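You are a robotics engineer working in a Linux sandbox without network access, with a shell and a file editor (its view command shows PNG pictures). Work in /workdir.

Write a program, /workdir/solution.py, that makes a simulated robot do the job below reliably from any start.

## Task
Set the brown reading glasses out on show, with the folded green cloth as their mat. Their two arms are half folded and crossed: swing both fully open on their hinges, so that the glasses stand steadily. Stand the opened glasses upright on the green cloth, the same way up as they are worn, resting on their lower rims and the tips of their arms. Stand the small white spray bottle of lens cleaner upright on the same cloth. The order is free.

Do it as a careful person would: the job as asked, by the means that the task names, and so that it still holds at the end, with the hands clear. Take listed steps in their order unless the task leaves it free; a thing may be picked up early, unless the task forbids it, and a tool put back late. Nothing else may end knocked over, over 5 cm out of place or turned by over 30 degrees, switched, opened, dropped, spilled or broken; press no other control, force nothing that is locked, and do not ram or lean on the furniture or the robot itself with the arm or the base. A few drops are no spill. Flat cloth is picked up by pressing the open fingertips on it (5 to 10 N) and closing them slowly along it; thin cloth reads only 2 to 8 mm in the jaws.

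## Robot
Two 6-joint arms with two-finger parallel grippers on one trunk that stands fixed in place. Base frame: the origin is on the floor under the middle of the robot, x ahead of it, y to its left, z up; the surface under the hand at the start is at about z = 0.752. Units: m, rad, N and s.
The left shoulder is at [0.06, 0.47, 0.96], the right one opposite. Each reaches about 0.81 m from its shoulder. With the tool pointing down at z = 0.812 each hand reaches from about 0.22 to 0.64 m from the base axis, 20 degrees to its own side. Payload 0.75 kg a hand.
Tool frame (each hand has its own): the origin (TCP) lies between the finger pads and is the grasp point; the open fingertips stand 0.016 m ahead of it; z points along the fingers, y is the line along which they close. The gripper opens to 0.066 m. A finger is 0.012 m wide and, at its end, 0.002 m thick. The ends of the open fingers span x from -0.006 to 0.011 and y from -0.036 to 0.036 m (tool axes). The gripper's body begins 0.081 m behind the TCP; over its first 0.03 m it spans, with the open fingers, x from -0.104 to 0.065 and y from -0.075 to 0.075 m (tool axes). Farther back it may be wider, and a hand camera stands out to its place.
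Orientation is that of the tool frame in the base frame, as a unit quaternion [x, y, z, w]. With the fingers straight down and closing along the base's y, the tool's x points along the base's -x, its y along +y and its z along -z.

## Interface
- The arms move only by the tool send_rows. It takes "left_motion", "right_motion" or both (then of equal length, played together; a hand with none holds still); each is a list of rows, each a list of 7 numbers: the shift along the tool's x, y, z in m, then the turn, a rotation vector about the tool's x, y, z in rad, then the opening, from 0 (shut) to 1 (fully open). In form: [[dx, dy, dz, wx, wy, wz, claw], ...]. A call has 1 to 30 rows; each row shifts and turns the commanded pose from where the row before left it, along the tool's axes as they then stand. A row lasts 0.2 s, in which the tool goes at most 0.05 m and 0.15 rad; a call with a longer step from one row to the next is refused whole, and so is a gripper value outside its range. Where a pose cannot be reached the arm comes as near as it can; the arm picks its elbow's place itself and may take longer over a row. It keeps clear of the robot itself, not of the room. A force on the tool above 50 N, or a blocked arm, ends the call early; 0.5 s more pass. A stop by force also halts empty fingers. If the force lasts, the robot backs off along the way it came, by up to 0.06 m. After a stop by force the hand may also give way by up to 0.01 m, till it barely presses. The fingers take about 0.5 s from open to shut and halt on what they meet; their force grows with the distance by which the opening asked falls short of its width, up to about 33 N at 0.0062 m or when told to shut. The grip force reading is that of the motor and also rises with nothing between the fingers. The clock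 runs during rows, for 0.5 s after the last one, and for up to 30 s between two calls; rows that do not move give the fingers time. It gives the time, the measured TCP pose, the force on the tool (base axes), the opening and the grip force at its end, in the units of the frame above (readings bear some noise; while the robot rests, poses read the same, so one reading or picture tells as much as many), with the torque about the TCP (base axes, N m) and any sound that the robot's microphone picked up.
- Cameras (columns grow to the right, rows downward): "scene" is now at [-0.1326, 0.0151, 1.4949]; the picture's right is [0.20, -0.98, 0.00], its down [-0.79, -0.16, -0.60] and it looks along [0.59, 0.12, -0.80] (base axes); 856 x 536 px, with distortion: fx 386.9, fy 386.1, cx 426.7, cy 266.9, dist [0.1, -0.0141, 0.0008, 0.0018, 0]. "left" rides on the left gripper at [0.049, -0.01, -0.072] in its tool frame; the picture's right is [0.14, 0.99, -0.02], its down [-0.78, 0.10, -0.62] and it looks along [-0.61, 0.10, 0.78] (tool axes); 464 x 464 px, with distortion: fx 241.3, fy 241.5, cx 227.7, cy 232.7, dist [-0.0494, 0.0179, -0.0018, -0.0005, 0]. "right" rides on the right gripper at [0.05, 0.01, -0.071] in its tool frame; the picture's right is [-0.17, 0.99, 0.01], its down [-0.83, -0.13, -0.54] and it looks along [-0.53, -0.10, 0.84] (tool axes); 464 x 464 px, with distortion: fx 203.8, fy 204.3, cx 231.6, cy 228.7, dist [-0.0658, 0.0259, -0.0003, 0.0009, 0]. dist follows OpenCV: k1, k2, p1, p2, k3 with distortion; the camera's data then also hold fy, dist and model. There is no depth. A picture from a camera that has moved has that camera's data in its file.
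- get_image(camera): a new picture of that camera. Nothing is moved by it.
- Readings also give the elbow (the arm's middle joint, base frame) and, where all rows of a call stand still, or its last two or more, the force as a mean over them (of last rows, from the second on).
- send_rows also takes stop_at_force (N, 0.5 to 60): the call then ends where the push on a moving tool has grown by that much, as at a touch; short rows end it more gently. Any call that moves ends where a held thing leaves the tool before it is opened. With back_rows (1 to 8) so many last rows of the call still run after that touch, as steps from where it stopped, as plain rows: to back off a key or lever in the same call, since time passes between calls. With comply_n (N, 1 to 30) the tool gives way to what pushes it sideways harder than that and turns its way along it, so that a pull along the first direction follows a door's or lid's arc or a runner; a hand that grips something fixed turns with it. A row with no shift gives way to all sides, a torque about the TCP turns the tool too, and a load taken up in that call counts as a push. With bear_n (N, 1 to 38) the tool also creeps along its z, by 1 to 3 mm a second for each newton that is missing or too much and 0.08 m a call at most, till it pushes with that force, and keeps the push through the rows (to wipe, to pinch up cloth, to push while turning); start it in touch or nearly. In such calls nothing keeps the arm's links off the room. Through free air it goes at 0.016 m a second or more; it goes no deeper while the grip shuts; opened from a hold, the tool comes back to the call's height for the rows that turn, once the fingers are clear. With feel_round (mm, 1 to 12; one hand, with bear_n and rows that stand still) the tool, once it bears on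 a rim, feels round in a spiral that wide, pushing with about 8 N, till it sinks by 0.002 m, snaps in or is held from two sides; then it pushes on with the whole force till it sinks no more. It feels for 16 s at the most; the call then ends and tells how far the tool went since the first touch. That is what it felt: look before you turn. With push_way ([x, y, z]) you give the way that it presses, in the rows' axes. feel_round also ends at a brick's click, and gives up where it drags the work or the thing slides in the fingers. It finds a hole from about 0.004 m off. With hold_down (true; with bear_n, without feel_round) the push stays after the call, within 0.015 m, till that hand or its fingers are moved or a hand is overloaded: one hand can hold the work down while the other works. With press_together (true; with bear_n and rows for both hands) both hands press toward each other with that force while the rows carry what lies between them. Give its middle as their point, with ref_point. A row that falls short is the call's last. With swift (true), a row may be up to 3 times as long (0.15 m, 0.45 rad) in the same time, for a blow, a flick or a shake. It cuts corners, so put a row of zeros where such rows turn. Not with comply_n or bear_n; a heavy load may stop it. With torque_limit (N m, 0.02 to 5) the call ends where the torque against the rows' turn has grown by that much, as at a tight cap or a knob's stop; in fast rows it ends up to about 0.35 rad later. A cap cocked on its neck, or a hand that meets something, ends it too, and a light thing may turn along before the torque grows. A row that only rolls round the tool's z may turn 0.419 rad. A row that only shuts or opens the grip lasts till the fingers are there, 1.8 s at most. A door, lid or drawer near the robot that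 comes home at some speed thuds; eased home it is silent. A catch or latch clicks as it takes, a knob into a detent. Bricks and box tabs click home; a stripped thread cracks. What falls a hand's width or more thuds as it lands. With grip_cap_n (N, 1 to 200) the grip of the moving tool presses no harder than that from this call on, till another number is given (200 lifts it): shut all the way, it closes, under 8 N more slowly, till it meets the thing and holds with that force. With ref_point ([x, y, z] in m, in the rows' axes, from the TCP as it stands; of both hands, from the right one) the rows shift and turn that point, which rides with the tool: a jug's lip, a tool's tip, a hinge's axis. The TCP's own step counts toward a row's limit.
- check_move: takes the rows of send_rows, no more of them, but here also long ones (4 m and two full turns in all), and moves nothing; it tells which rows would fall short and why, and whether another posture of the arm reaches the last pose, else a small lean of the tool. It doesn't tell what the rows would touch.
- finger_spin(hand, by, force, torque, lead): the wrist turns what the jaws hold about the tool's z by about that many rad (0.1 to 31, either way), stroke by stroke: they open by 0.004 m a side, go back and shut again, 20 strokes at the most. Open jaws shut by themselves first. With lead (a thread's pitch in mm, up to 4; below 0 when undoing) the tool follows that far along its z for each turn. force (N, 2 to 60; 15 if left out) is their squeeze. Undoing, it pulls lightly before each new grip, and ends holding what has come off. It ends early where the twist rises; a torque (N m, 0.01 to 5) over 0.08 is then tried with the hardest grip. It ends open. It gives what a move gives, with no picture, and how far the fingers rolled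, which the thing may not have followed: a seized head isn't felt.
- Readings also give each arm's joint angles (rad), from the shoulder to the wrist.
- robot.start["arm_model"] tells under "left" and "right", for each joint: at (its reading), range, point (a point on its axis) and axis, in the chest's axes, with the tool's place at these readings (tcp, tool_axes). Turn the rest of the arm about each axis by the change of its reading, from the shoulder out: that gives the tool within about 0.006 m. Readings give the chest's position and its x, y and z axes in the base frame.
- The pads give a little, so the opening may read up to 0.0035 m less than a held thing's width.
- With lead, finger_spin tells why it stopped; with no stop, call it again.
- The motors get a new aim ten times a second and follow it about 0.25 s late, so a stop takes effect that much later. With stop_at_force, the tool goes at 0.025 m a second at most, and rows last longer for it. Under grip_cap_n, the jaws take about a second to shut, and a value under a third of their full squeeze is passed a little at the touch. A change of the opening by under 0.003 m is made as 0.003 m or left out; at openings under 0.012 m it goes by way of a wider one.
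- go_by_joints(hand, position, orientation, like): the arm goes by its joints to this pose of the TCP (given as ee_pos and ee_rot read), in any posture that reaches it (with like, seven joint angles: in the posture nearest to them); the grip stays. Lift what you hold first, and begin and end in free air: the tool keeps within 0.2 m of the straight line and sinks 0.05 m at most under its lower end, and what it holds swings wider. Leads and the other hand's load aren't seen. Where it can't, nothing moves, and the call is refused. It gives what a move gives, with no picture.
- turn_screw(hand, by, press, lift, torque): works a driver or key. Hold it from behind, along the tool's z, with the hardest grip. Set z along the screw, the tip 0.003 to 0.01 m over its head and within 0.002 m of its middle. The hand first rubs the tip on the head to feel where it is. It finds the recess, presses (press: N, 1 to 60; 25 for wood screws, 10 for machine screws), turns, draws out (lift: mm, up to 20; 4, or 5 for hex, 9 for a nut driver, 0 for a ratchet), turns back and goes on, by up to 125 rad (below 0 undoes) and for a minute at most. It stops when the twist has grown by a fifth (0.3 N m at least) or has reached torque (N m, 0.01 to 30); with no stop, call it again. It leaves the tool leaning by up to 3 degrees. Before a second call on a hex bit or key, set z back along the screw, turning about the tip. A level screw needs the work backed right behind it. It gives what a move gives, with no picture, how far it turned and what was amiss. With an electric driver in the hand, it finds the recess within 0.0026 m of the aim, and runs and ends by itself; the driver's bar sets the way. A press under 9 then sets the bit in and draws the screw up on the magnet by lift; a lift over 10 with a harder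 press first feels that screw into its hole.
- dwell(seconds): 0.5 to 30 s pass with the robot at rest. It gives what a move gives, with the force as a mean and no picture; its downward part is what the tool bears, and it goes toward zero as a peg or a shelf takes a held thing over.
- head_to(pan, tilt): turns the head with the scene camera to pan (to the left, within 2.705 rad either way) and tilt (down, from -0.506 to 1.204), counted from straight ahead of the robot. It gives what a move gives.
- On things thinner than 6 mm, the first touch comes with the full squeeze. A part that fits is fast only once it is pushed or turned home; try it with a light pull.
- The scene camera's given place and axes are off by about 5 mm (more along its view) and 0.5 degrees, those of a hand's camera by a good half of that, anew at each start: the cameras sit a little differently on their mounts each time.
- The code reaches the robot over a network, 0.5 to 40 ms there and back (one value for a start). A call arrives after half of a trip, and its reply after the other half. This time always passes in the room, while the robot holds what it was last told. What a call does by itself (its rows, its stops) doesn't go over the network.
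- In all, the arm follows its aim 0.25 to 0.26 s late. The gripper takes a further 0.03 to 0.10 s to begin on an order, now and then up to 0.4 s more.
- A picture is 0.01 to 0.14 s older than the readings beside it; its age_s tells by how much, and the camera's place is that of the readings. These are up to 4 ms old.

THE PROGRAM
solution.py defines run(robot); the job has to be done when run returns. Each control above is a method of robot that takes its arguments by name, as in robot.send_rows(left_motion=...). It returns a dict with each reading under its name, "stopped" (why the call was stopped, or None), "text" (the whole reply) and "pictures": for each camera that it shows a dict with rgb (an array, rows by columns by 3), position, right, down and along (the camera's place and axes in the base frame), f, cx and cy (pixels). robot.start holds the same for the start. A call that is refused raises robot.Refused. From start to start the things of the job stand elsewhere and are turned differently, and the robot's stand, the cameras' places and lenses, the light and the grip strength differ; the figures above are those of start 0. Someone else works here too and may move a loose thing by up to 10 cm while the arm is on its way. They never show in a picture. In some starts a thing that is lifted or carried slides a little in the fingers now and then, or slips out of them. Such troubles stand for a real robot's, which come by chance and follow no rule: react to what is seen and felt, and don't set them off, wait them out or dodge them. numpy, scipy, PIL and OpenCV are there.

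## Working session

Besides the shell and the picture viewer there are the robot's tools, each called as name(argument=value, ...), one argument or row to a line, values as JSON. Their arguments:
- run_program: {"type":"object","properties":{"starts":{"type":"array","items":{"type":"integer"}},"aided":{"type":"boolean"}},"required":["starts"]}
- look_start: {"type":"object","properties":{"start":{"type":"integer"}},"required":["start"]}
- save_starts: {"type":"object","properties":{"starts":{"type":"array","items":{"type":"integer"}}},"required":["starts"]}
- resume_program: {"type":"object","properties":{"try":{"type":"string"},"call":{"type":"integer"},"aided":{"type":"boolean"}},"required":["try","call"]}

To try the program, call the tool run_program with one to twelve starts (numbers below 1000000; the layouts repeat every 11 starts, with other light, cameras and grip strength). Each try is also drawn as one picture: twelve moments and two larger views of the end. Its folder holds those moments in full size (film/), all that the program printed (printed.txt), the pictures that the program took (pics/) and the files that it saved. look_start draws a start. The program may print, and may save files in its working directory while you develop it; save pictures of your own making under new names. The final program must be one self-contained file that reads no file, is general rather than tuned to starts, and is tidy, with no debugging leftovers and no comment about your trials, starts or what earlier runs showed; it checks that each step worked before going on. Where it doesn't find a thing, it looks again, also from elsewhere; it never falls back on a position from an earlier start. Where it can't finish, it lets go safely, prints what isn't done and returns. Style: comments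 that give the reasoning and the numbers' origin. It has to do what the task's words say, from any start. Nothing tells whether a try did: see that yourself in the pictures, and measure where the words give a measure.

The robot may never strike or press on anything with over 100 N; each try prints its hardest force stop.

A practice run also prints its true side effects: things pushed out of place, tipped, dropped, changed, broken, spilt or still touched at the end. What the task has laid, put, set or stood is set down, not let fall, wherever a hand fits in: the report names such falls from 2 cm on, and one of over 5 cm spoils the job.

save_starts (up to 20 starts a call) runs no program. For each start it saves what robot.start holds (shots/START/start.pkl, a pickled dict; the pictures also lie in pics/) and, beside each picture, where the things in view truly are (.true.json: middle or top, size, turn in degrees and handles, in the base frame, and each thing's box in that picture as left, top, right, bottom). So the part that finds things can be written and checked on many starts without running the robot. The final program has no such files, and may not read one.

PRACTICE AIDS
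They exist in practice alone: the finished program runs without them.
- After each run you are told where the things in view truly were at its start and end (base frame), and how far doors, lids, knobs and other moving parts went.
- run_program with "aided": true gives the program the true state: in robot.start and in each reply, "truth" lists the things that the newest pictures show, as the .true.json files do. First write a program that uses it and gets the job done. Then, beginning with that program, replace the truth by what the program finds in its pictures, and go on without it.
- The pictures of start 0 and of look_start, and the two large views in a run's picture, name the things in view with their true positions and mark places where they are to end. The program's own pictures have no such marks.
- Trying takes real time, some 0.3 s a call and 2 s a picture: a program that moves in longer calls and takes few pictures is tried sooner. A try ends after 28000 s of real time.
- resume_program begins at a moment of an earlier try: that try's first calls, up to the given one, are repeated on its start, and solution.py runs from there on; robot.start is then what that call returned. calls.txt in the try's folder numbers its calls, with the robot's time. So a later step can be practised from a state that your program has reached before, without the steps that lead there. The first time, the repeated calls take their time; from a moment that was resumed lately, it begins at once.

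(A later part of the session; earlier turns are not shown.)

```bash
cd /workdir && cat dev/p3_see.py
```

```text
# ---------------------------------------------------------------- pictures

PLATFORM_EDGE, PLATFORM_TOP, PLATFORM_UNDERSIDE = 0.18, 0.835, 0.765  # the robot's own plate, as its cameras see it
SEARCH_STEP = 0.011  # about four pixels of the scene camera
FINEST_WIRE = 1.4  # pixels
BINS = 8  # line directions told apart in the evidence maps


def blur(image, sigma):
    return cv2.GaussianBlur(image, (0, 0), sigma)


def slid(image, du, dv):
    """The image as read at an offset of (du, dv) pixels."""
    return cv2.warpAffine(image, np.float32([[1, 0, du], [0, 1, dv]]), image.shape[1::-1],
                          flags=cv2.INTER_LINEAR | cv2.WARP_INVERSE_MAP, borderMode=cv2.BORDER_REPLICATE)


def flanks(image, distance):
    """For each line direction: the image read on either side of the line."""
    for angle in np.arange(BINS) * np.pi / BINS:
        du, dv = -np.sin(angle) * distance, np.cos(angle) * distance
        yield slid(image, du, dv), slid(image, -du, -dv)


def squashed(maps, half):
    """Keep what is line-like, not spot-like, and scale it to 0..1 (0.5 at `half`)."""
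    maps = np.maximum(np.array(maps), 0)
    maps = np.maximum(maps - 0.5 * np.roll(maps, BINS // 2, axis=0), 0)
    return maps / (maps + np.float32(half))


class View:
    """An undistorted picture, with the state of the arms when it was taken."""

    def __init__(self, camera, picture, joints, tools, gaps):
        self.camera, self.joints, self.tools, self.gaps = camera, joints, tools, gaps
        self.focal = np.array([picture["f"], picture.get("fy", picture["f"])])
        self.middle = np.array([picture["cx"], picture["cy"]])
        matrix = np.array([[self.focal[0], 0, self.middle[0]], [0, self.focal[1], self.middle[1]], [0, 0, 1]])
        rgb = np.ascontiguousarray(picture["rgb"])
        self.height, self.width = rgb.shape[:2]
        u, v = cv2.initUndistortRectifyMap(matrix, np.array(picture.get("dist", np.zeros(5)), float), None,
                                           matrix, (self.width, self.height), cv2.CV_32FC1)
        self.rgb = cv2.remap(rgb, u, v, cv2.INTER_CUBIC, borderMode=cv2.BORDER_REPLICATE)
        # In logarithms, brightness and colour cast drop out of differences; 12 tames the grain in the dark.
        self.log = np.log(self.rgb.astype(np.float32) + 12)
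        red, green, blue = blur(self.log, 0.6).transpose(2, 0, 1)
        self.green = green - np.maximum(red, blue)
        self.white = (red + green) / 2  # the desk mat is bluish, so blue is left out
        self.bright = np.percentile(self.white, 95)
        axes = np.column_stack([picture["right"], picture["down"], picture["along"]])
        self.given = pose_of(picture["position"], Rotation.from_matrix(axes).as_matrix())
        self.clear = ((u > 2) & (v > 2) & (u < self.width - 3) & (v < self.height - 3)).astype(np.uint8)
        self.clear[[0, -1]] = self.clear[:, [0, -1]] = 0
        if camera in HANDS:
            self.mount = inverse(tools[camera]) @ self.given
            for corners in finger_corners(gaps[camera]):
                self.blank(apply(inverse(self.mount), corners))

    def pixels(self, points):
        """Pixels of points given in the camera's axes."""
        return points[..., :2] / np.maximum(points[..., 2:], 0.005) * self.focal + self.middle

    def cells(self, pixels):
        """Row and column indices; what is outside the picture falls on its blank border."""
        return (np.clip(pixels[..., 1] + 0.5, 0, self.height - 1).astype(int),
                np.clip(pixels[..., 0] + 0.5, 0, self.width - 1).astype(int))

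    def shows(self, points):
        """Whether points, given in the camera's axes, fall on the clear part of the picture."""
        return self.clear[self.cells(self.pixels(points))] > 0

    def clear_sight(self):
        """The line of sight, in tool axes, that is farthest from the fingers and the picture's edge."""
        rows, columns = np.indices(self.clear.shape)
        rays = unit(np.dstack([(np.dstack([columns, rows]) - self.middle) / self.focal, np.ones(rows.shape)]))
        rays = rays @ self.mount[:3, :3].T
        coarse = rays[::8, ::8].reshape(-1, 3)
        room, _ = cKDTree(rays[self.clear == 0][::5]).query(coarse)
        return coarse[np.argmax(room + 0.5 * coarse[:, 2])]  # rather along the fingers than across them

    def on_level(self, eye, pixels, height):
        """Where the rays of these pixels meet a level plane."""
        rays = np.column_stack([(pixels - self.middle) / self.focal, np.ones(len(pixels))]) @ eye[:3, :3].T
        return eye[:3, 3] + rays * ((height - eye[2, 3]) / np.minimum(rays[:, 2:], -1e-3))

    def blank(self, points):
        cv2.fillConvexPoly(self.clear, cv2.convexHull(self.pixels(points).round().astype(np.int32)), 0)

    def mask_robot(self, eye, true_joints):
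        """Blank out what the robot's plate hides, and any arm that does not carry this camera."""
        for hand in set(HANDS) - {self.camera}:
            tool = tool_at(hand, true_joints[hand])
            for corners in finger_corners(self.gaps[hand]):
                self.blank(apply(inverse(eye) @ tool, corners))
            for *centre, radius in moved_balls(inverse(eye), arm_balls(hand, tool, self.gaps[hand])[FINGER_BALLS:]):
                if centre[2] > radius:
                    cv2.circle(self.clear, tuple(int(c) for c in self.pixels(np.array(centre))),
                               int(radius / centre[2] * self.focal[0]), 0, -1)
        if eye[2, 3] > PLATFORM_TOP:
            grid = np.indices((self.width, self.height)).T.reshape(-1, 2)
            hidden = self.on_level(eye, grid, PLATFORM_TOP)[:, 0] < PLATFORM_EDGE + 0.005
            self.clear[hidden.reshape(self.clear.shape)] = 0


# ---------------------------------------------------------------- the things' shapes
# A thing's state is x, y, z of its foot, yaw, pitch, roll, size, and for the glasses the
# two fold angles. Outlines are in the thing's own axes and were triangulated from hand
# camera pictures. Each gives points, their tangents and the number of their part.

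POSE, SIZE, FOLDS = slice(6), 6, slice(7, None)
ANY_FOLD = 40 * DEG  # half the hinges' range


def strokes(*curves):
    """Join polylines, each given with its part's number, into one outline."""
    return (np.vstack([c for c, _ in curves]), np.vstack([unit(np.gradient(c, axis=0)) for c, _ in curves]),
            np.concatenate([np.full(len(c), part) for c, part in curves]))


def state_pose(state):
    return pose_of(state[:3], rot_z(state[3]) @ rot_y(state[4]) @ rot_x(state[5]))


def pose_state(pose, near):
    """Place and angles of a pose, each angle within half a turn of those of the state `near`."""
    m = pose[:3, :3]
    angles = np.array([np.arctan2(m[1, 0], m[0, 0]), -np.arcsin(np.clip(m[2, 0], -1, 1)),
                       np.arctan2(m[2, 1], m[2, 2])])
    return np.r_[pose[:3, 3], near[3:6] + wrap(angles - near[3:6])]


class Shape:
    """SIZES and YAWS set the grid of a search; EXTRA is the usual size (and folds) of the thing.

    FEET are the discs (x, y, z, radius) on which it is to stand in the end, and PINCHED
    are points that come to lie midway between the pads when it is gripped."""
    WIRE = 0.0  # the breadth of the outline itself

    def likeness(self, view, eye, state):
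        """How well (0..1) the colours within the outline suit the thing."""
        return 1.0

    def shortlist(self, view, eye, states, slack):
        """Those of many states, each good to `slack` pixels, that are worth a closer look."""
        return states

    @staticmethod
    def colours(view, eye, state, points, image):
        """The image's values at those of the thing's points that are in sight."""
        cells = view.cells(view.pixels(apply(inverse(eye) @ state_pose(state), points * state[6])))
        seen = view.clear[cells] > 0
        return image[cells][seen] if seen.any() else 0 * image[cells]

    def outline_from(self, eye, state):
        return self.outline(apply(inverse(state_pose(state)), eye[:3, 3]) / state[6])

    def mishaps(self, state):
        """Other states in which a knock or a fall may leave the thing."""
        return []

    def bent(self, states, points, parts):
        return points[None]

    def placed(self, states, points, parts):
        """Outline points in the base frame, for each of many states."""
        turns = Rotation.from_euler("ZYX", states[:, 3:6]).as_matrix() * states[:, 6, None, None]
        return self.bent(states, points, parts) @ turns.transpose(0, 2, 1) + states[:, None, :3]


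class Glasses(Shape):
    """The unit is the distance of the hinges; x runs to the left hinge, y back along the arms.

    Parts: 0 the front, 1 the left arm, 2 the right arm. A fold of 0 is fully open."""
    name = "glasses"
    HINGE = np.array([0.5, -0.3, 0.231])
    GRASP = np.array([0.0, -0.378, 0.235])  # the bridge
    MIDDLE = np.array([0.0, 0.1, 0.15])
    PINCHED = GRASP + [[0.1, 0, 0], [-0.1, 0, 0], [0, 0, -0.12]]
    FEET = np.array([[0.27, -0.365, 0, 0], [-0.27, -0.365, 0, 0], [0.472, 0.69, 0, 0], [-0.472, 0.69, 0, 0]])
    SIDES = {1: 1, 2: -1}
    WIRE = 0.003
    SIZES, YAWS = (0.121, 0.131, 0.141), 36
    EXTRA, EXTRA_SIGMA = [0.131, 38 * DEG, 38 * DEG], [0.012, 5 * DEG, 5 * DEG]
    # Along an arm from its hinge: length, inward curve and drop.
    ARM = np.array([[0, -0.002, 0.003], [0.42, -0.001, 0.024], [0.65, 0.004, 0.037], [0.73, 0.008, 0.047],
                    [0.8, 0.013, 0.07], [0.86, 0.019, 0.106], [0.92, 0.024, 0.151], [0.99, 0.029, 0.211]])

    def arm_points(self, part, lengths):
        """Points of an open arm at these lengths from its hinge."""
        inward, drop = (np.interp(lengths, self.ARM[:, 0], self.ARM[:, k]) for k in (1, 2))
        return (self.HINGE + np.column_stack([-inward, lengths, -drop])) * [self.SIDES[part], 1, 1]

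    def outline(self, eye=None):
        t = np.linspace(0, 2 * np.pi, 28, endpoint=False)
        r = 1 - 0.021 * np.sin(2 * t) - 0.005 * np.cos(3 * t) + 0.043 * np.sin(3 * t) - 0.011 * np.cos(4 * t)
        x, z = 0.199 * r * np.cos(t), 0.157 * r * np.sin(t)
        rim = np.column_stack([0.272 + x, -0.363 + 0.092 * x + 0.024 * z, 0.165 + z])
        u = np.linspace(-1, 1, 4)
        bridge = np.column_stack([0.05 * u, -0.387 + 0.006 * u * u, 0.236 - 0.013 * u * u])
        lengths = np.linspace(0.04, 0.98, 30)
        return strokes((rim, 0), (rim * [-1, 1, 1], 0), (bridge, 0),
                       (self.arm_points(1, lengths), 1), (self.arm_points(2, lengths), 2))

    def balls(self, state):
        points, _, parts = (a[::4] for a in self.outline())
        return np.column_stack([self.bent(state[None], points, parts)[0] * state[6], np.full(len(points), 0.005)])

    def mishaps(self, state):
        return [np.r_[state[:7], folds] for folds in itertools.product(np.array([5, 35, 65]) * DEG, repeat=2)]

    def likeness(self, view, eye, state):
        """Folded flat, the outline would fit any bundle of stripes."""
        return float(state[FOLDS].max() < 88 * DEG and state[FOLDS].sum() < 150 * DEG)

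    def bent(self, states, points, parts):
        side = np.array([0, 1, -1])[parts]
        folds = np.maximum(states[:, FOLDS], -4 * DEG)  # the hinges stop at 0; the rest allows for errors
        angle = np.column_stack([np.zeros(len(states)), folds * [1, -1]])
        cos, sin = np.cos(angle)[:, parts], np.sin(angle)[:, parts]
        x, y = points[:, 0] - side * self.HINGE[0], points[:, 1] - self.HINGE[1]
        return np.stack([cos * x - sin * y + side * self.HINGE[0], sin * x + cos * y + self.HINGE[1],
                         np.broadcast_to(points[:, 2], cos.shape)], axis=-1)

    def evidence(self, view, width):
        """Thin lines that are browner than both their sides."""
        log = blur(view.log, 0.55 + 0.17 * width)

        def ridges(image):
            return np.array([image - (a + b) / 2 - 0.35 * abs(a - b) for a, b in flanks(image, 1.3 + width)])

        if view.camera == "scene":  # from afar the wire shows little colour, so its darkness has to count
            return squashed(ridges(log[..., 0] - 1.15 * log[..., 1]), 0.08)
        # Being darker than mat and cloth, or lighter than the wood, mainly backs up the colour.
        # It earns a little by itself on the light mat, where a sheen can leave the thin arms grey.
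        brown, light = np.maximum(ridges(log @ np.float32([1, -0.6, -0.4])), 0), log.mean(axis=2)
        most = 3 * brown + np.float32(0.08) * (blur(view.white, 5) > view.bright - 0.5)
        return squashed(brown + np.clip(np.maximum(ridges(light), ridges(-light)), 0, most), 0.2)


class Bottle(Shape):
    """Round about z, in m at size 1. Parts: 0 and 1 the two sides, 2 the ends."""
    name = "bottle"
    # Height and radius up the body and shoulder, the pump's collar and the cap.
    PROFILES = ([(0.004, 0.016), (0.056, 0.016), (0.062, 0.0148), (0.067, 0.012)],
                [(0.074, 0.0117), (0.084, 0.0117)], [(0.09, 0.0092), (0.108, 0.0088)])
    RADIUS, HEIGHT = 0.016, 0.11
    MIDDLE, FEET = UP * 0.05, np.array([[0, 0, 0, RADIUS]])
    GRASP = UP * 0.045  # above the centre of mass and below the pump
    PINCHED = np.outer([0, 0.09], UP)
    SIZES, YAWS, EXTRA, EXTRA_SIGMA = (1.0,), 1, [1.0], [0.05]

    def balls(self, state):
        return np.array([[0, 0, z, r] for z, r in ((0.014, 0.018), (0.035, 0.018), (0.056, 0.018),
                                                   (0.08, 0.014), (0.101, 0.012))]) * state[6]

    def mishaps(self, state):
        return [state + [0, 0, self.RADIUS * state[6], yaw, 0, np.pi / 2, 0] for yaw in np.arange(0, 360, 15) * DEG]

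    def outline(self, eye):
        toward = heading(eye)
        curves = []
        for part, side in enumerate((1, -1)):
            for profile in map(np.array, self.PROFILES):
                z = np.linspace(profile[0, 0], profile[-1, 0], int(np.ptp(profile[:, 0]) / 0.003) + 1)
                r = np.interp(z, *profile.T)
                # The angle round the axis at which the line of sight grazes the surface.
                graze = (r + np.gradient(r, z) * (eye[2] - z)) / np.hypot(eye[0], eye[1])
                keep = abs(graze) < 0.7
                angle = toward + side * np.arccos(np.clip(graze, -1, 1))
                if keep.sum() > 1:
                    curves.append((np.column_stack([r * np.cos(angle), r * np.sin(angle), z])[keep], part))
        for z, r, facing, count in ((0.0012, 0.0152, eye[2] < 0, 10), (0.1095, 0.0084, eye[2] > self.HEIGHT, 7)):
            angle = toward + np.pi * facing + np.linspace(-1.2, 1.2, count)
            curves.append((np.column_stack([r * np.cos(angle), r * np.sin(angle), np.full(count, z)]), 2))
        return strokes(*curves)

    def shortlist(self, view, eye, states, slack):
        """The cap is light even in shadow, and lighter than its surroundings."""
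        glint = np.minimum(view.white - view.bright + 0.35, view.white - blur(view.white, 6 * slack) - 0.2)
        glint = cv2.dilate(glint, np.ones((2 * slack + 1,) * 2, np.uint8))
< truncated lines 284-411 >
... self.view.pixels(ahead) - pixels
        bins = np.rint(np.arctan2(directions[..., 1], directions[..., 0]) * BINS / np.pi).astype(int) % BINS
        octaves = np.clip(np.rint(self.octaves(points)), self.finest, self.broadest).astype(int)
        return pixels, directions, octaves - self.finest, bins

    def scores(self, states, outline, level):
        scores = []
        for batch in np.array_split(states, len(states) // 3000 + 1):
            pixels, _, octaves, bins = self.drawn(batch, outline)
            scores.append(self.soft(level)[(octaves, bins, *self.view.cells(pixels))].mean(axis=1))
        return np.concatenate(scores)

    def slopes(self, state, outline):
        """The outline's derivatives by the state, in grains: pixels, or more where a wire looks broad."""
        pixels, _, octaves, _ = self.drawn(state + 1e-5 * np.eye(len(state) + 1, len(state), -1), outline)
        grains = np.maximum(1, FINEST_WIRE * 2 ** (self.finest + octaves[0]) / 4.5)
        return (pixels[1:] - pixels[0]).transpose(1, 2, 0) / 1e-5 / grains[:, None, None], grains

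    def climb(self, mean, cov, crowd):
        """The best state within the expected scatter: keep the best guesses and scatter them ever less."""
        outline = self.outline(mean, every=2)
        in_sight = self.view.clear[self.view.cells(self.drawn(mean[None], outline)[0][0])] > 0
        slopes = self.slopes(mean, outline)[0][in_sight]
        metric = np.einsum("pik,pil->kl", slopes, slopes) / (len(slopes) + 1)
        scatter = np.sqrt(np.trace(metric @ cov))  # in pixels
        states = mean + self.draw(1.5 * cov, crowd)
        states[0] = mean
        for level in [n for n in (8, 5, 5, 3, 3, 2, 2, 1) if n <= max(3, scatter / 2)]:
            best = states[np.argsort(-self.scores(states, outline, level))[:crowd // 80]]
            step = np.linalg.inv(np.linalg.inv(cov) * 4 + metric * 8 / level ** 2)
            states = np.vstack([best, np.repeat(best, 20, axis=0) + self.draw(step, 20 * len(best))])
        return best[0]

    def draw(self, cov, count):
        return self.random.standard_normal((count, len(cov))) @ np.linalg.cholesky(cov).T

    def peaks(self, state, outline, grains, reach):
        """At each point of the outline: its pixel and normal, and the offset and strength of the best evidence."""
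        pixels, directions, octaves, bins = (a[0] for a in self.drawn(state[None], outline))
        normals = unit(directions)[:, ::-1] * [-1, 1]
        steps = np.arange(-reach, reach + 0.01, 0.25)
        grid = (pixels[:, None] + (normals * grains[:, None])[:, None] * steps[:, None]).astype(np.float32)
        profiles = np.array([[cv2.remap(m, grid, None, cv2.INTER_CUBIC) for m in maps] for maps in self.maps])
        profiles = profiles[octaves, bins, np.arange(len(pixels))]
        best = (profiles * np.exp(-0.2 * (steps / reach) ** 4)).argmax(axis=1)
        inner = (best > 0) & (best < len(steps) - 1)
        return pixels, normals, steps[best], np.maximum(profiles[np.arange(len(best)), best], 0) * inner

    def refine(self, state, mean, cov):
        """Robust least squares on the distances across the outline, held by the expectation."""
        prior = np.linalg.inv(cov)
        clear = cv2.erode(self.view.clear, np.ones((5, 5), np.uint8))
        for reach in (4, 3, 3, 2.5, 2.5, 2.5):
            outline = self.outline(state)
            slopes, grains = self.slopes(state, outline)
            pixels, normals, offsets, strength = self.peaks(state, outline, grains, reach)
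            seen = clear[self.view.cells(pixels)] > 0
            near = 1 / (1 + (offsets / (0.4 * reach)) ** 2)
            # Neighbouring points err together, so each counts as if it were only good to 1.3 pixels.
            weights = seen * near * np.minimum(strength / 0.6, 1) ** 2 / 1.3 ** 2
            across = np.einsum("pi,pik->pk", normals, slopes)
            information = across.T @ (weights[:, None] * across)
            free = information @ state + across.T @ (weights * offsets)
            state = np.linalg.solve(information + prior, free + prior @ mean)
        surprise = np.sqrt((state - mean) @ prior @ (state - mean))
        return Fit(state, free, information, surprise, outline[2], seen, strength * np.exp(-(offsets / 1.5) ** 4))

    def fit(self, mean, cov, crowd=2500, spreads=(0.02, 0.2, 1)):
        """The best of the fits begun near the expectation and far from it; a far one has to be clearly better."""
        fits = [self.refine(self.climb(mean, cov * spread, crowd), mean, cov) for spread in spreads]
        fit = max(fits, key=lambda fit: fit.merit() - 0.006 * fit.surprise ** 2)
        if self.shape is GLASSES and fit.support(0) > 0.33 and fit.lacking():
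            fit = self.with_swung_arms(fit, mean, cov.copy())
        fit.likeness = self.shape.likeness(self.view, self.eye, fit.state)
        return fit

    def with_swung_arms(self, fit, mean, cov):
        """Where the glasses' front is found without an arm, seek that arm at every fold."""
        state, folds = fit.state, [SIZE + part for part in fit.lacking()]
        for fold in folds:
            states = np.tile(state, (86, 1))
            states[:, fold] = np.arange(86) * DEG
            state = states[self.scores(states, self.outline(state), 1).argmax()]
        cov[folds, folds] += ANY_FOLD ** 2
        swung = self.refine(state, mean, cov)
        swung.jumped = folds
        return swung if swung.merit() > fit.merit() + 0.05 and not swung.lacking() else fit

    def search(self, places, like, sizes, yaws, sigma, count):
        """Try the state `like` at all these places, sizes and yaws, and fit the best `count` of them."""
        places = places[self.view.shows(apply(inverse(self.eye), places))]
        if len(places) == 0:
            return []
        states = np.tile(like, (len(places), len(sizes), yaws, 1))
        states[..., :3] = places[:, None, None]
        # Yaws count from the way to the camera, so that one outline serves for a round thing.
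        states[..., 3] += heading((self.eye[:3, 3] - places).T)[:, None, None] + np.arange(yaws) * 2 * np.pi / yaws
        states[..., 6] = np.array(sizes)[:, None]
        outline = self.outline(states[len(states) // 2, 0, 0])
        states = states.reshape(-1, len(like))
        pixels_per_m = self.view.focal[0] / np.linalg.norm(places.mean(axis=0) - self.eye[:3, 3])
        level = int(np.clip(round(0.7 * SEARCH_STEP * pixels_per_m), 2, 8))
        states = self.shape.shortlist(self.view, self.eye, states, level)
        if len(states) == 0:
            return []
        for every, keep in ((max(len(outline[0]) // 13, 1), 800 * count), (2, 60 * count)):
            if len(states) > keep:
                states = states[np.argsort(-self.scores(states, [a[::every] for a in outline], level))[:keep]]
        states = states[np.argsort(-self.scores(states, outline, level))]
        fits = []
        while len(states) and len(fits) < count:
            if self.shape.likeness(self.view, self.eye, states[0]) > 0.4:
                fits.append(self.fit(states[0], np.diag(np.square(sigma)), 800, [1]))
                states = states[(np.linalg.norm(states[:, :2] - states[0, :2], axis=1) > 0.02)
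                                | (abs(wrap(states[:, 3] - states[0, 3])) > 0.3)]
            else:
                states = states[1:]
        return fits


# ---------------------------------------------------------------- what the robot believes

class Belief:
    """One Kalman filter over the things, the desk's height and the robot's own errors.

    The joints' true angles differ from their readings by offsets and by sag, and the cameras
    sit a little off their given places. Every outline that is fitted tells about all of these,
    so the arms calibrate themselves as they look. A held thing is kept relative to its hand."""

    def __init__(self, joints=None):
        self.x, self.cov, self.at = np.zeros(0), np.zeros((0, 0)), {}
        self.holder = {}
        self.reset("desk", [0.75], [0.05])  # about 0.752, give or take 8 percent
        self.reset("view", np.zeros(6), np.ones(6))
        self.reset("scene camera", np.zeros(6), [0.004, 0.004, 0.008] + [0.45 * DEG] * 3)
        for hand in HANDS:
            self.reset(hand, np.zeros(9), np.array([1.2, 1.5, 2, 3, 3, 3, 0.7, 0.7, 0.7]) * DEG)
            self.reset(hand + " camera", np.zeros(6), [0.002, 0.002, 0.003] + [0.3 * DEG] * 3)
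        for hand, q in (joints or {}).items():
            # The fingertips lie degrees but only millimetres from their reading: the offsets largely cancel.
            self.learn_zero(lambda x: (tool_at(hand, self.true_joints(hand, q, x)) - tool_at(hand, q))[:3, 3],
                            [0.005] * 3)

    def __getitem__(self, name):
        return self.x[self.at[name]].copy()

    def __contains__(self, name):
        return name in self.at

    def copy(self):
        return copy.deepcopy(self)

    def restore(self, earlier):
        vars(self).update(vars(earlier.copy()))

    def sigma(self, name):
        return np.sqrt(np.diag(self.cov)[self.at[name]])

    def reset(self, name, mean, sigma, which=slice(None)):
        """Start (some of) a block's numbers afresh."""
        if name not in self.at:
            self.at[name] = np.arange(len(self.x), len(self.x) + len(mean))
            self.x, self.cov = np.r_[self.x, mean], block_diag(self.cov, np.eye(len(mean)))
        index = self.at[name][which]
        self.cov[index, :] = self.cov[:, index] = 0
        self.x[index], self.cov[index, index] = mean, np.square(sigma)

    def loosen(self, name, sigma, which=POSE):
        """Allow for an unknown change of some of a block's numbers."""
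        index = self.at[name][which]
        self.cov[index, index] += np.square(sigma)

    def slip(self, name, sigma):
        """Allow for a held thing having slid along the tool's axes and turned about them."""
        index, undo, state = self.at[name][:6], self.holder[name][1], self[name]
        _, slopes = self.linear(lambda six: pose_state(inverse(undo) @ nudge(six) @ undo @ state_pose(state), state),
                                np.zeros(6))
        self.cov[np.ix_(index, index)] += slopes @ np.diag(np.square(sigma)) @ slopes.T

    def linear(self, function, x):
        """Value and derivatives of a function of the filter's numbers."""
        value = np.atleast_1d(function(x))
        return value, np.column_stack([(function(x + step) - value) / 1e-6 for step in 1e-6 * np.eye(len(x))])

    def learn(self, function, information, free):
        """Take in a measurement of function(x), given as information matrix and vector."""
        x = self.x
        for _ in range(3):
            value, slopes = self.linear(function, x)
            spread = self.cov @ slopes.T
            gain = spread @ np.linalg.inv(np.eye(len(value)) + information @ slopes @ spread)
            x = self.x + gain @ (free - information @ (value + slopes @ (self.x - x)))
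        cov = self.cov - gain @ information @ spread.T
        self.x, self.cov = x, (cov + cov.T) / 2

    def learn_zero(self, function, sigma):
        self.learn(function, np.diag(1 / np.square(sigma)), np.zeros(len(sigma)))

    def true_joints(self, hand, q, x=None):
        errors = (self.x if x is None else x)[self.at[hand]]
        # Sag grows with the level lever of what hangs beyond shoulder, elbow and wrist.
        upper, fore = np.sin(q[1] + ELBOW_CRANK), np.sin(q[1] + q[2])
        tool = np.sin(q[1] + q[2]) * np.cos(q[4]) + np.cos(q[1] + q[2]) * np.sin(q[4]) * np.cos(q[3])
        sag = errors[6:] * [upper - 0.7, fore - 1 + tool / 3, tool]
        return q + errors[:6] + [0, sag[0], sag[1], 0, sag[2], 0]

    def correction(self, hand, q, x=None):
        """What turns a pose that is read at the joint angles q into the true one."""
        return tool_at(hand, self.true_joints(hand, q, x)) @ inverse(tool_at(hand, q))

    def eye(self, view, x=None):
        """The true pose of a picture's camera."""
        x = self.x if x is None else x
        eye = view.given @ nudge(x[self.at[view.camera + " camera"]] + x[self.at["view"]])
        return self.correction(view.camera, view.joints[view.camera], x) @ eye if view.camera in HANDS else eye

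    def pose(self, name, arms, x=None):
        """A thing's pose, with the arms as they stand in `arms` (a view or the robot)."""
        pose = state_pose((self.x if x is None else x)[self.at[name]])
        if name in self.holder:
            hand, undo = self.holder[name]
            pose = self.correction(hand, arms.joints[hand], x) @ arms.tools[hand] @ undo @ pose
        return pose

    def hand_over(self, name, arms, hand):
        """From now on the thing rides with this hand, or (None) stays where it is."""
        index, pose = self.at[name][:6], self.pose(name, arms)
        near = pose_state(pose, self[name])
        undo = None if hand is None else inverse(arms.tools[hand])

        def rewritten(x):
            pose = self.pose(name, arms, x)
            if hand is not None:
                pose = inverse(self.correction(hand, arms.joints[hand], x)) @ pose
            x = x.copy()
            x[index] = pose_state(pose, near)
            return x

        self.x, slopes = self.linear(rewritten, self.x)
        self.cov = slopes @ self.cov @ slopes.T
        self.holder.pop(name, None)
        if hand is not None:
            self.holder[name] = hand, undo

    def begin(self, view):
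        """Open a new picture. Play in the joints puts each one a little off the calibration."""
        shift, turn = (0.001, 0.3 * DEG) if view.camera in HANDS else (0.0003, 0.03 * DEG)
        self.reset("view", np.zeros(6), [shift] * 3 + [turn] * 3)
        view.mask_robot(self.eye(view), {hand: self.true_joints(hand, view.joints[hand]) for hand in HANDS})

    def apparent(self, name, view):
        """The function that gives a thing's state as it seems from where the camera is now believed to be."""
        eye = self.eye(view)
        near = pose_state(self.pose(name, view), self[name])
        return lambda x: np.r_[pose_state(eye @ inverse(self.eye(view, x)) @ self.pose(name, view, x), near),
                               x[self.at[name][6:]]]

    def expect(self, name, view):
        mean, slopes = self.linear(self.apparent(name, view), self.x)
        return mean, slopes @ self.cov @ slopes.T + 1e-10 * np.eye(len(mean))

    def match(self, shape, view):
        """Fit a thing near where it is expected."""
        mean, cov = self.expect(shape.name, view)
        eye = self.eye(view)
        points, _, parts = shape.outline_from(eye, mean)
        return Matcher(shape, view, eye, shape.placed(mean[None], points, parts)[0]).fit(mean, cov)

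    def accept(self, shape, view, fit):
        self.loosen(shape.name, ANY_FOLD, fit.jumped)
        self.learn(self.apparent(shape.name, view), fit.information, fit.free)
```

```bash
cd /workdir && sed -n 280,415p dev/p3_see.py
```

```text
    def shortlist(self, view, eye, states, slack):
        """The cap is light even in shadow, and lighter than its surroundings."""
        glint = np.minimum(view.white - view.bright + 0.35, view.white - blur(view.white, 6 * slack) - 0.2)
        glint = cv2.dilate(glint, np.ones((2 * slack + 1,) * 2, np.uint8))
        cells = view.cells(view.pixels(apply(inverse(eye), self.placed(states, UP[None] * self.HEIGHT, None)[:, 0])))
        return states[(glint[cells] > 0) | (view.clear[cells] == 0)]

    def likeness(self, view, eye, state):
        """Light, smooth inside, rather lighter than both its sides, and lightest on top, where the lamps shine on it."""
        toward = heading(apply(inverse(state_pose(state)), eye[:3, 3]))
        across = np.array([-np.sin(toward), np.cos(toward), 0])
        heights = np.r_[np.linspace(0.008, 0.056, 10), 0.078, 0.094, 0.1, 0.105]
        radii = np.interp(heights, *np.vstack(self.PROFILES).T)

        def whiteness(offsets):
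            return self.colours(view, eye, state, np.outer(heights, UP) + np.outer(offsets, across), view.white)

        inside = np.concatenate([whiteness(share * radii) for share in (-0.45, 0, 0.45)])
        level = np.median(inside)
        stands_out = min(np.clip((level - whiteness(side * (radii + 0.006))) / 0.15, -1, 1).mean() for side in (1, -1))
        top = self.colours(view, eye, state, grid_of((-0.004, 0, 0.004), (-0.004, 0, 0.004), [0.109]), view.white).max()
        telling = 0 < top < np.log(255) and abs(state[5]) < 1  # in sight, not burnt out, and facing up
        return (np.clip(2 - (view.bright - level) / 0.4, 0, 1) * np.clip(1.5 - np.abs(inside - level).mean() / 0.25, 0, 1)
                * (0.75 + 0.25 * stands_out) * (np.clip((top - level) / 0.2, 0, 1) if telling else 0.8))

    def evidence(self, view, width):
        """Edges of brightness or tint: in shadow the bottle is no lighter than the desk mat."""
        light = blur(view.log.mean(axis=2), 0.8)
        tint = blur(view.log[..., 2] - view.log[..., :2].mean(axis=2), 1.2)
        return squashed([np.hypot(a - b, 1.5 * (c - d))
                         for (a, b), (c, d) in zip(flanks(light, 1.0), flanks(tint, 1.3))], 0.06)


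class Cloth(Shape):
    """In m at size 1, with y along its longer side. All of its outline is part 0."""
    name = "cloth"
    CORNERS = np.array([[-79, 82, 8], [75.5, 82.5, 11], [80, -61, 12], [60, -85, 7], [-79.5, -72, 10],
                        [-79, 78, 1], [74, 76, 1], [75, -66, 1], [-79, -66, 1]]) / 1000
    TOP_LAYER = np.array([[-78, 80], [75, 81], [78, -62], [-78, -69]]) / 1000  # the lower layers stick out
    TOP, MIDDLE = 0.0135, UP * 0.01
    SIZES, YAWS, EXTRA, EXTRA_SIGMA = (0.85, 1.0, 1.15), 24, [1.0], [0.1]

    def outline(self, eye):
        shadow = (self.CORNERS[:, :2] - eye[:2]) / (eye[2] - self.CORNERS[:, 2:])
        hull = self.CORNERS[cv2.convexHull(shadow.astype(np.float32), returnPoints=False).ravel()]
        return strokes(*[(a + (b - a) * np.linspace(0.06, 0.94, 20)[:, None], 0)
                         for a, b in zip(hull, np.roll(hull, 1, axis=0)) if np.linalg.norm(b - a) > 0.06])

    def likeness(self, view, eye, state):
        inside = np.mgrid[-0.06:0.061:0.02, -0.06:0.061:0.02, 0.01:0.011].reshape(3, -1).T
        return float(np.median(self.colours(view, eye, state, inside, view.green)) > 0.15)

    def evidence(self, view, width):
        rgb = blur(view.rgb.astype(np.float32), 0.8)
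        green = np.clip((rgb[..., 1] - np.maximum(rgb[..., 0], rgb[..., 2])), -5, None)
        return squashed([abs(a - b) for a, b in flanks(green, 1.5)], 8)


GLASSES, BOTTLE, CLOTH = Glasses(), Bottle(), Cloth()


# ---------------------------------------------------------------- fitting a shape to a picture

class Fit:
    """A state that explains a picture, and how well it does."""

    def __init__(self, state, free, information, surprise, parts, seen, strength):
        self.state, self.free, self.information = state, free, information
        self.parts, self.seen, self.strength = parts, seen, strength
        self.likeness = 1.0
        self.jumped = []  # the folds that were found far from where they were expected
        self.surprise = surprise  # standard deviations from what was expected

    def share_seen(self, part=None):
        return self.seen.mean() if part is None else self.seen[self.parts == part].mean()

    def support(self, part=None):
        """Mean evidence (0..1) on the visible outline."""
        chosen = self.seen if part is None else self.seen & (self.parts == part)
        return self.strength[chosen].sum() / (chosen.sum() + 2)

    def lacking(self):
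        """Which of the two arms or sides are in sight, yet not to be found where the outline has them."""
        return [part for part in (1, 2) if self.seen[self.parts == part].sum() > 15 and self.support(part) < 0.2]

    def is_plain(self, share):
        """Whether this share of the outline is in sight and has evidence."""
        return self.share_seen() > share and self.support() > 0.35 and not self.lacking()

    def merit(self):
        """For ranking rivals: how much of the whole outline has clear evidence."""
        return self.likeness * np.where(self.seen, np.minimum(self.strength / 0.55, 1), 0.4).mean()


class Matcher:
    """Lays the outline of one shape on one picture, as seen from the camera pose `eye`."""

    def __init__(self, shape, view, eye, points):
        """`points` are about where the outline will lie; they tell which breadths of wire to expect."""
        self.shape, self.view, self.eye = shape, view, eye
        points = apply(inverse(eye), points)
        octaves = self.octaves(points[view.shows(points)])
        self.finest, self.broadest = np.percentile(octaves, [10, 95]).round().astype(int) if len(octaves) else (0, 0)
        self.maps = np.array([shape.evidence(view, FINEST_WIRE * 2 ** octave) * view.clear
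                              for octave in range(self.finest, self.broadest + 1)])
        self.softened = {}
        self.random = np.random.default_rng(0)

    def octaves(self, points):
        """How often the finest breadth has to be doubled to match a wire at these points in the camera's axes."""
        breadth = self.shape.WIRE * self.view.focal[0] / np.maximum(points[..., 2], 0.02)
        return np.log2(np.maximum(breadth / FINEST_WIRE, 1))

    def soft(self, level):
        """Evidence spread by `level` pixels, less its surroundings so that clutter earns nothing."""
        if level not in self.softened:
            disc = cv2.getStructuringElement(cv2.MORPH_ELLIPSE, (2 * int(0.6 * level) + 1,) * 2)
            spread = [np.array([blur(cv2.dilate(m * m, disc), 0.6 * level) for m in maps]) for maps in self.maps]
            self.softened[level] = np.array([maps - 0.7 * blur(maps.mean(axis=0), 2 + level)
                                             for maps in spread]) * self.view.clear
        return self.softened[level]

    def outline(self, state, every=1):
        return tuple(a[::every] for a in self.shape.outline_from(self.eye, state))

    def drawn(self, states, outline):
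        """For each of many states: the outline's pixels, its directions, and which evidence maps apply there."""
        points, tangents, parts = outline
        both = self.shape.placed(states, np.vstack([points, points + 1e-3 * tangents]), np.tile(parts, 2))
        points, ahead = np.split(apply(inverse(self.eye), both), 2, axis=1)
        pixels = self.view.pixels(points)
        directions = self.view.pixels(ahead) - pixels
        bins = np.rint(np.arctan2(directions[..., 1], directions[..., 0]) * BINS / np.pi).astype(int) % BINS
        octaves = np.clip(np.rint(self.octaves(points)), self.finest, self.broadest).astype(int)
        return pixels, directions, octaves - self.finest, bins
```

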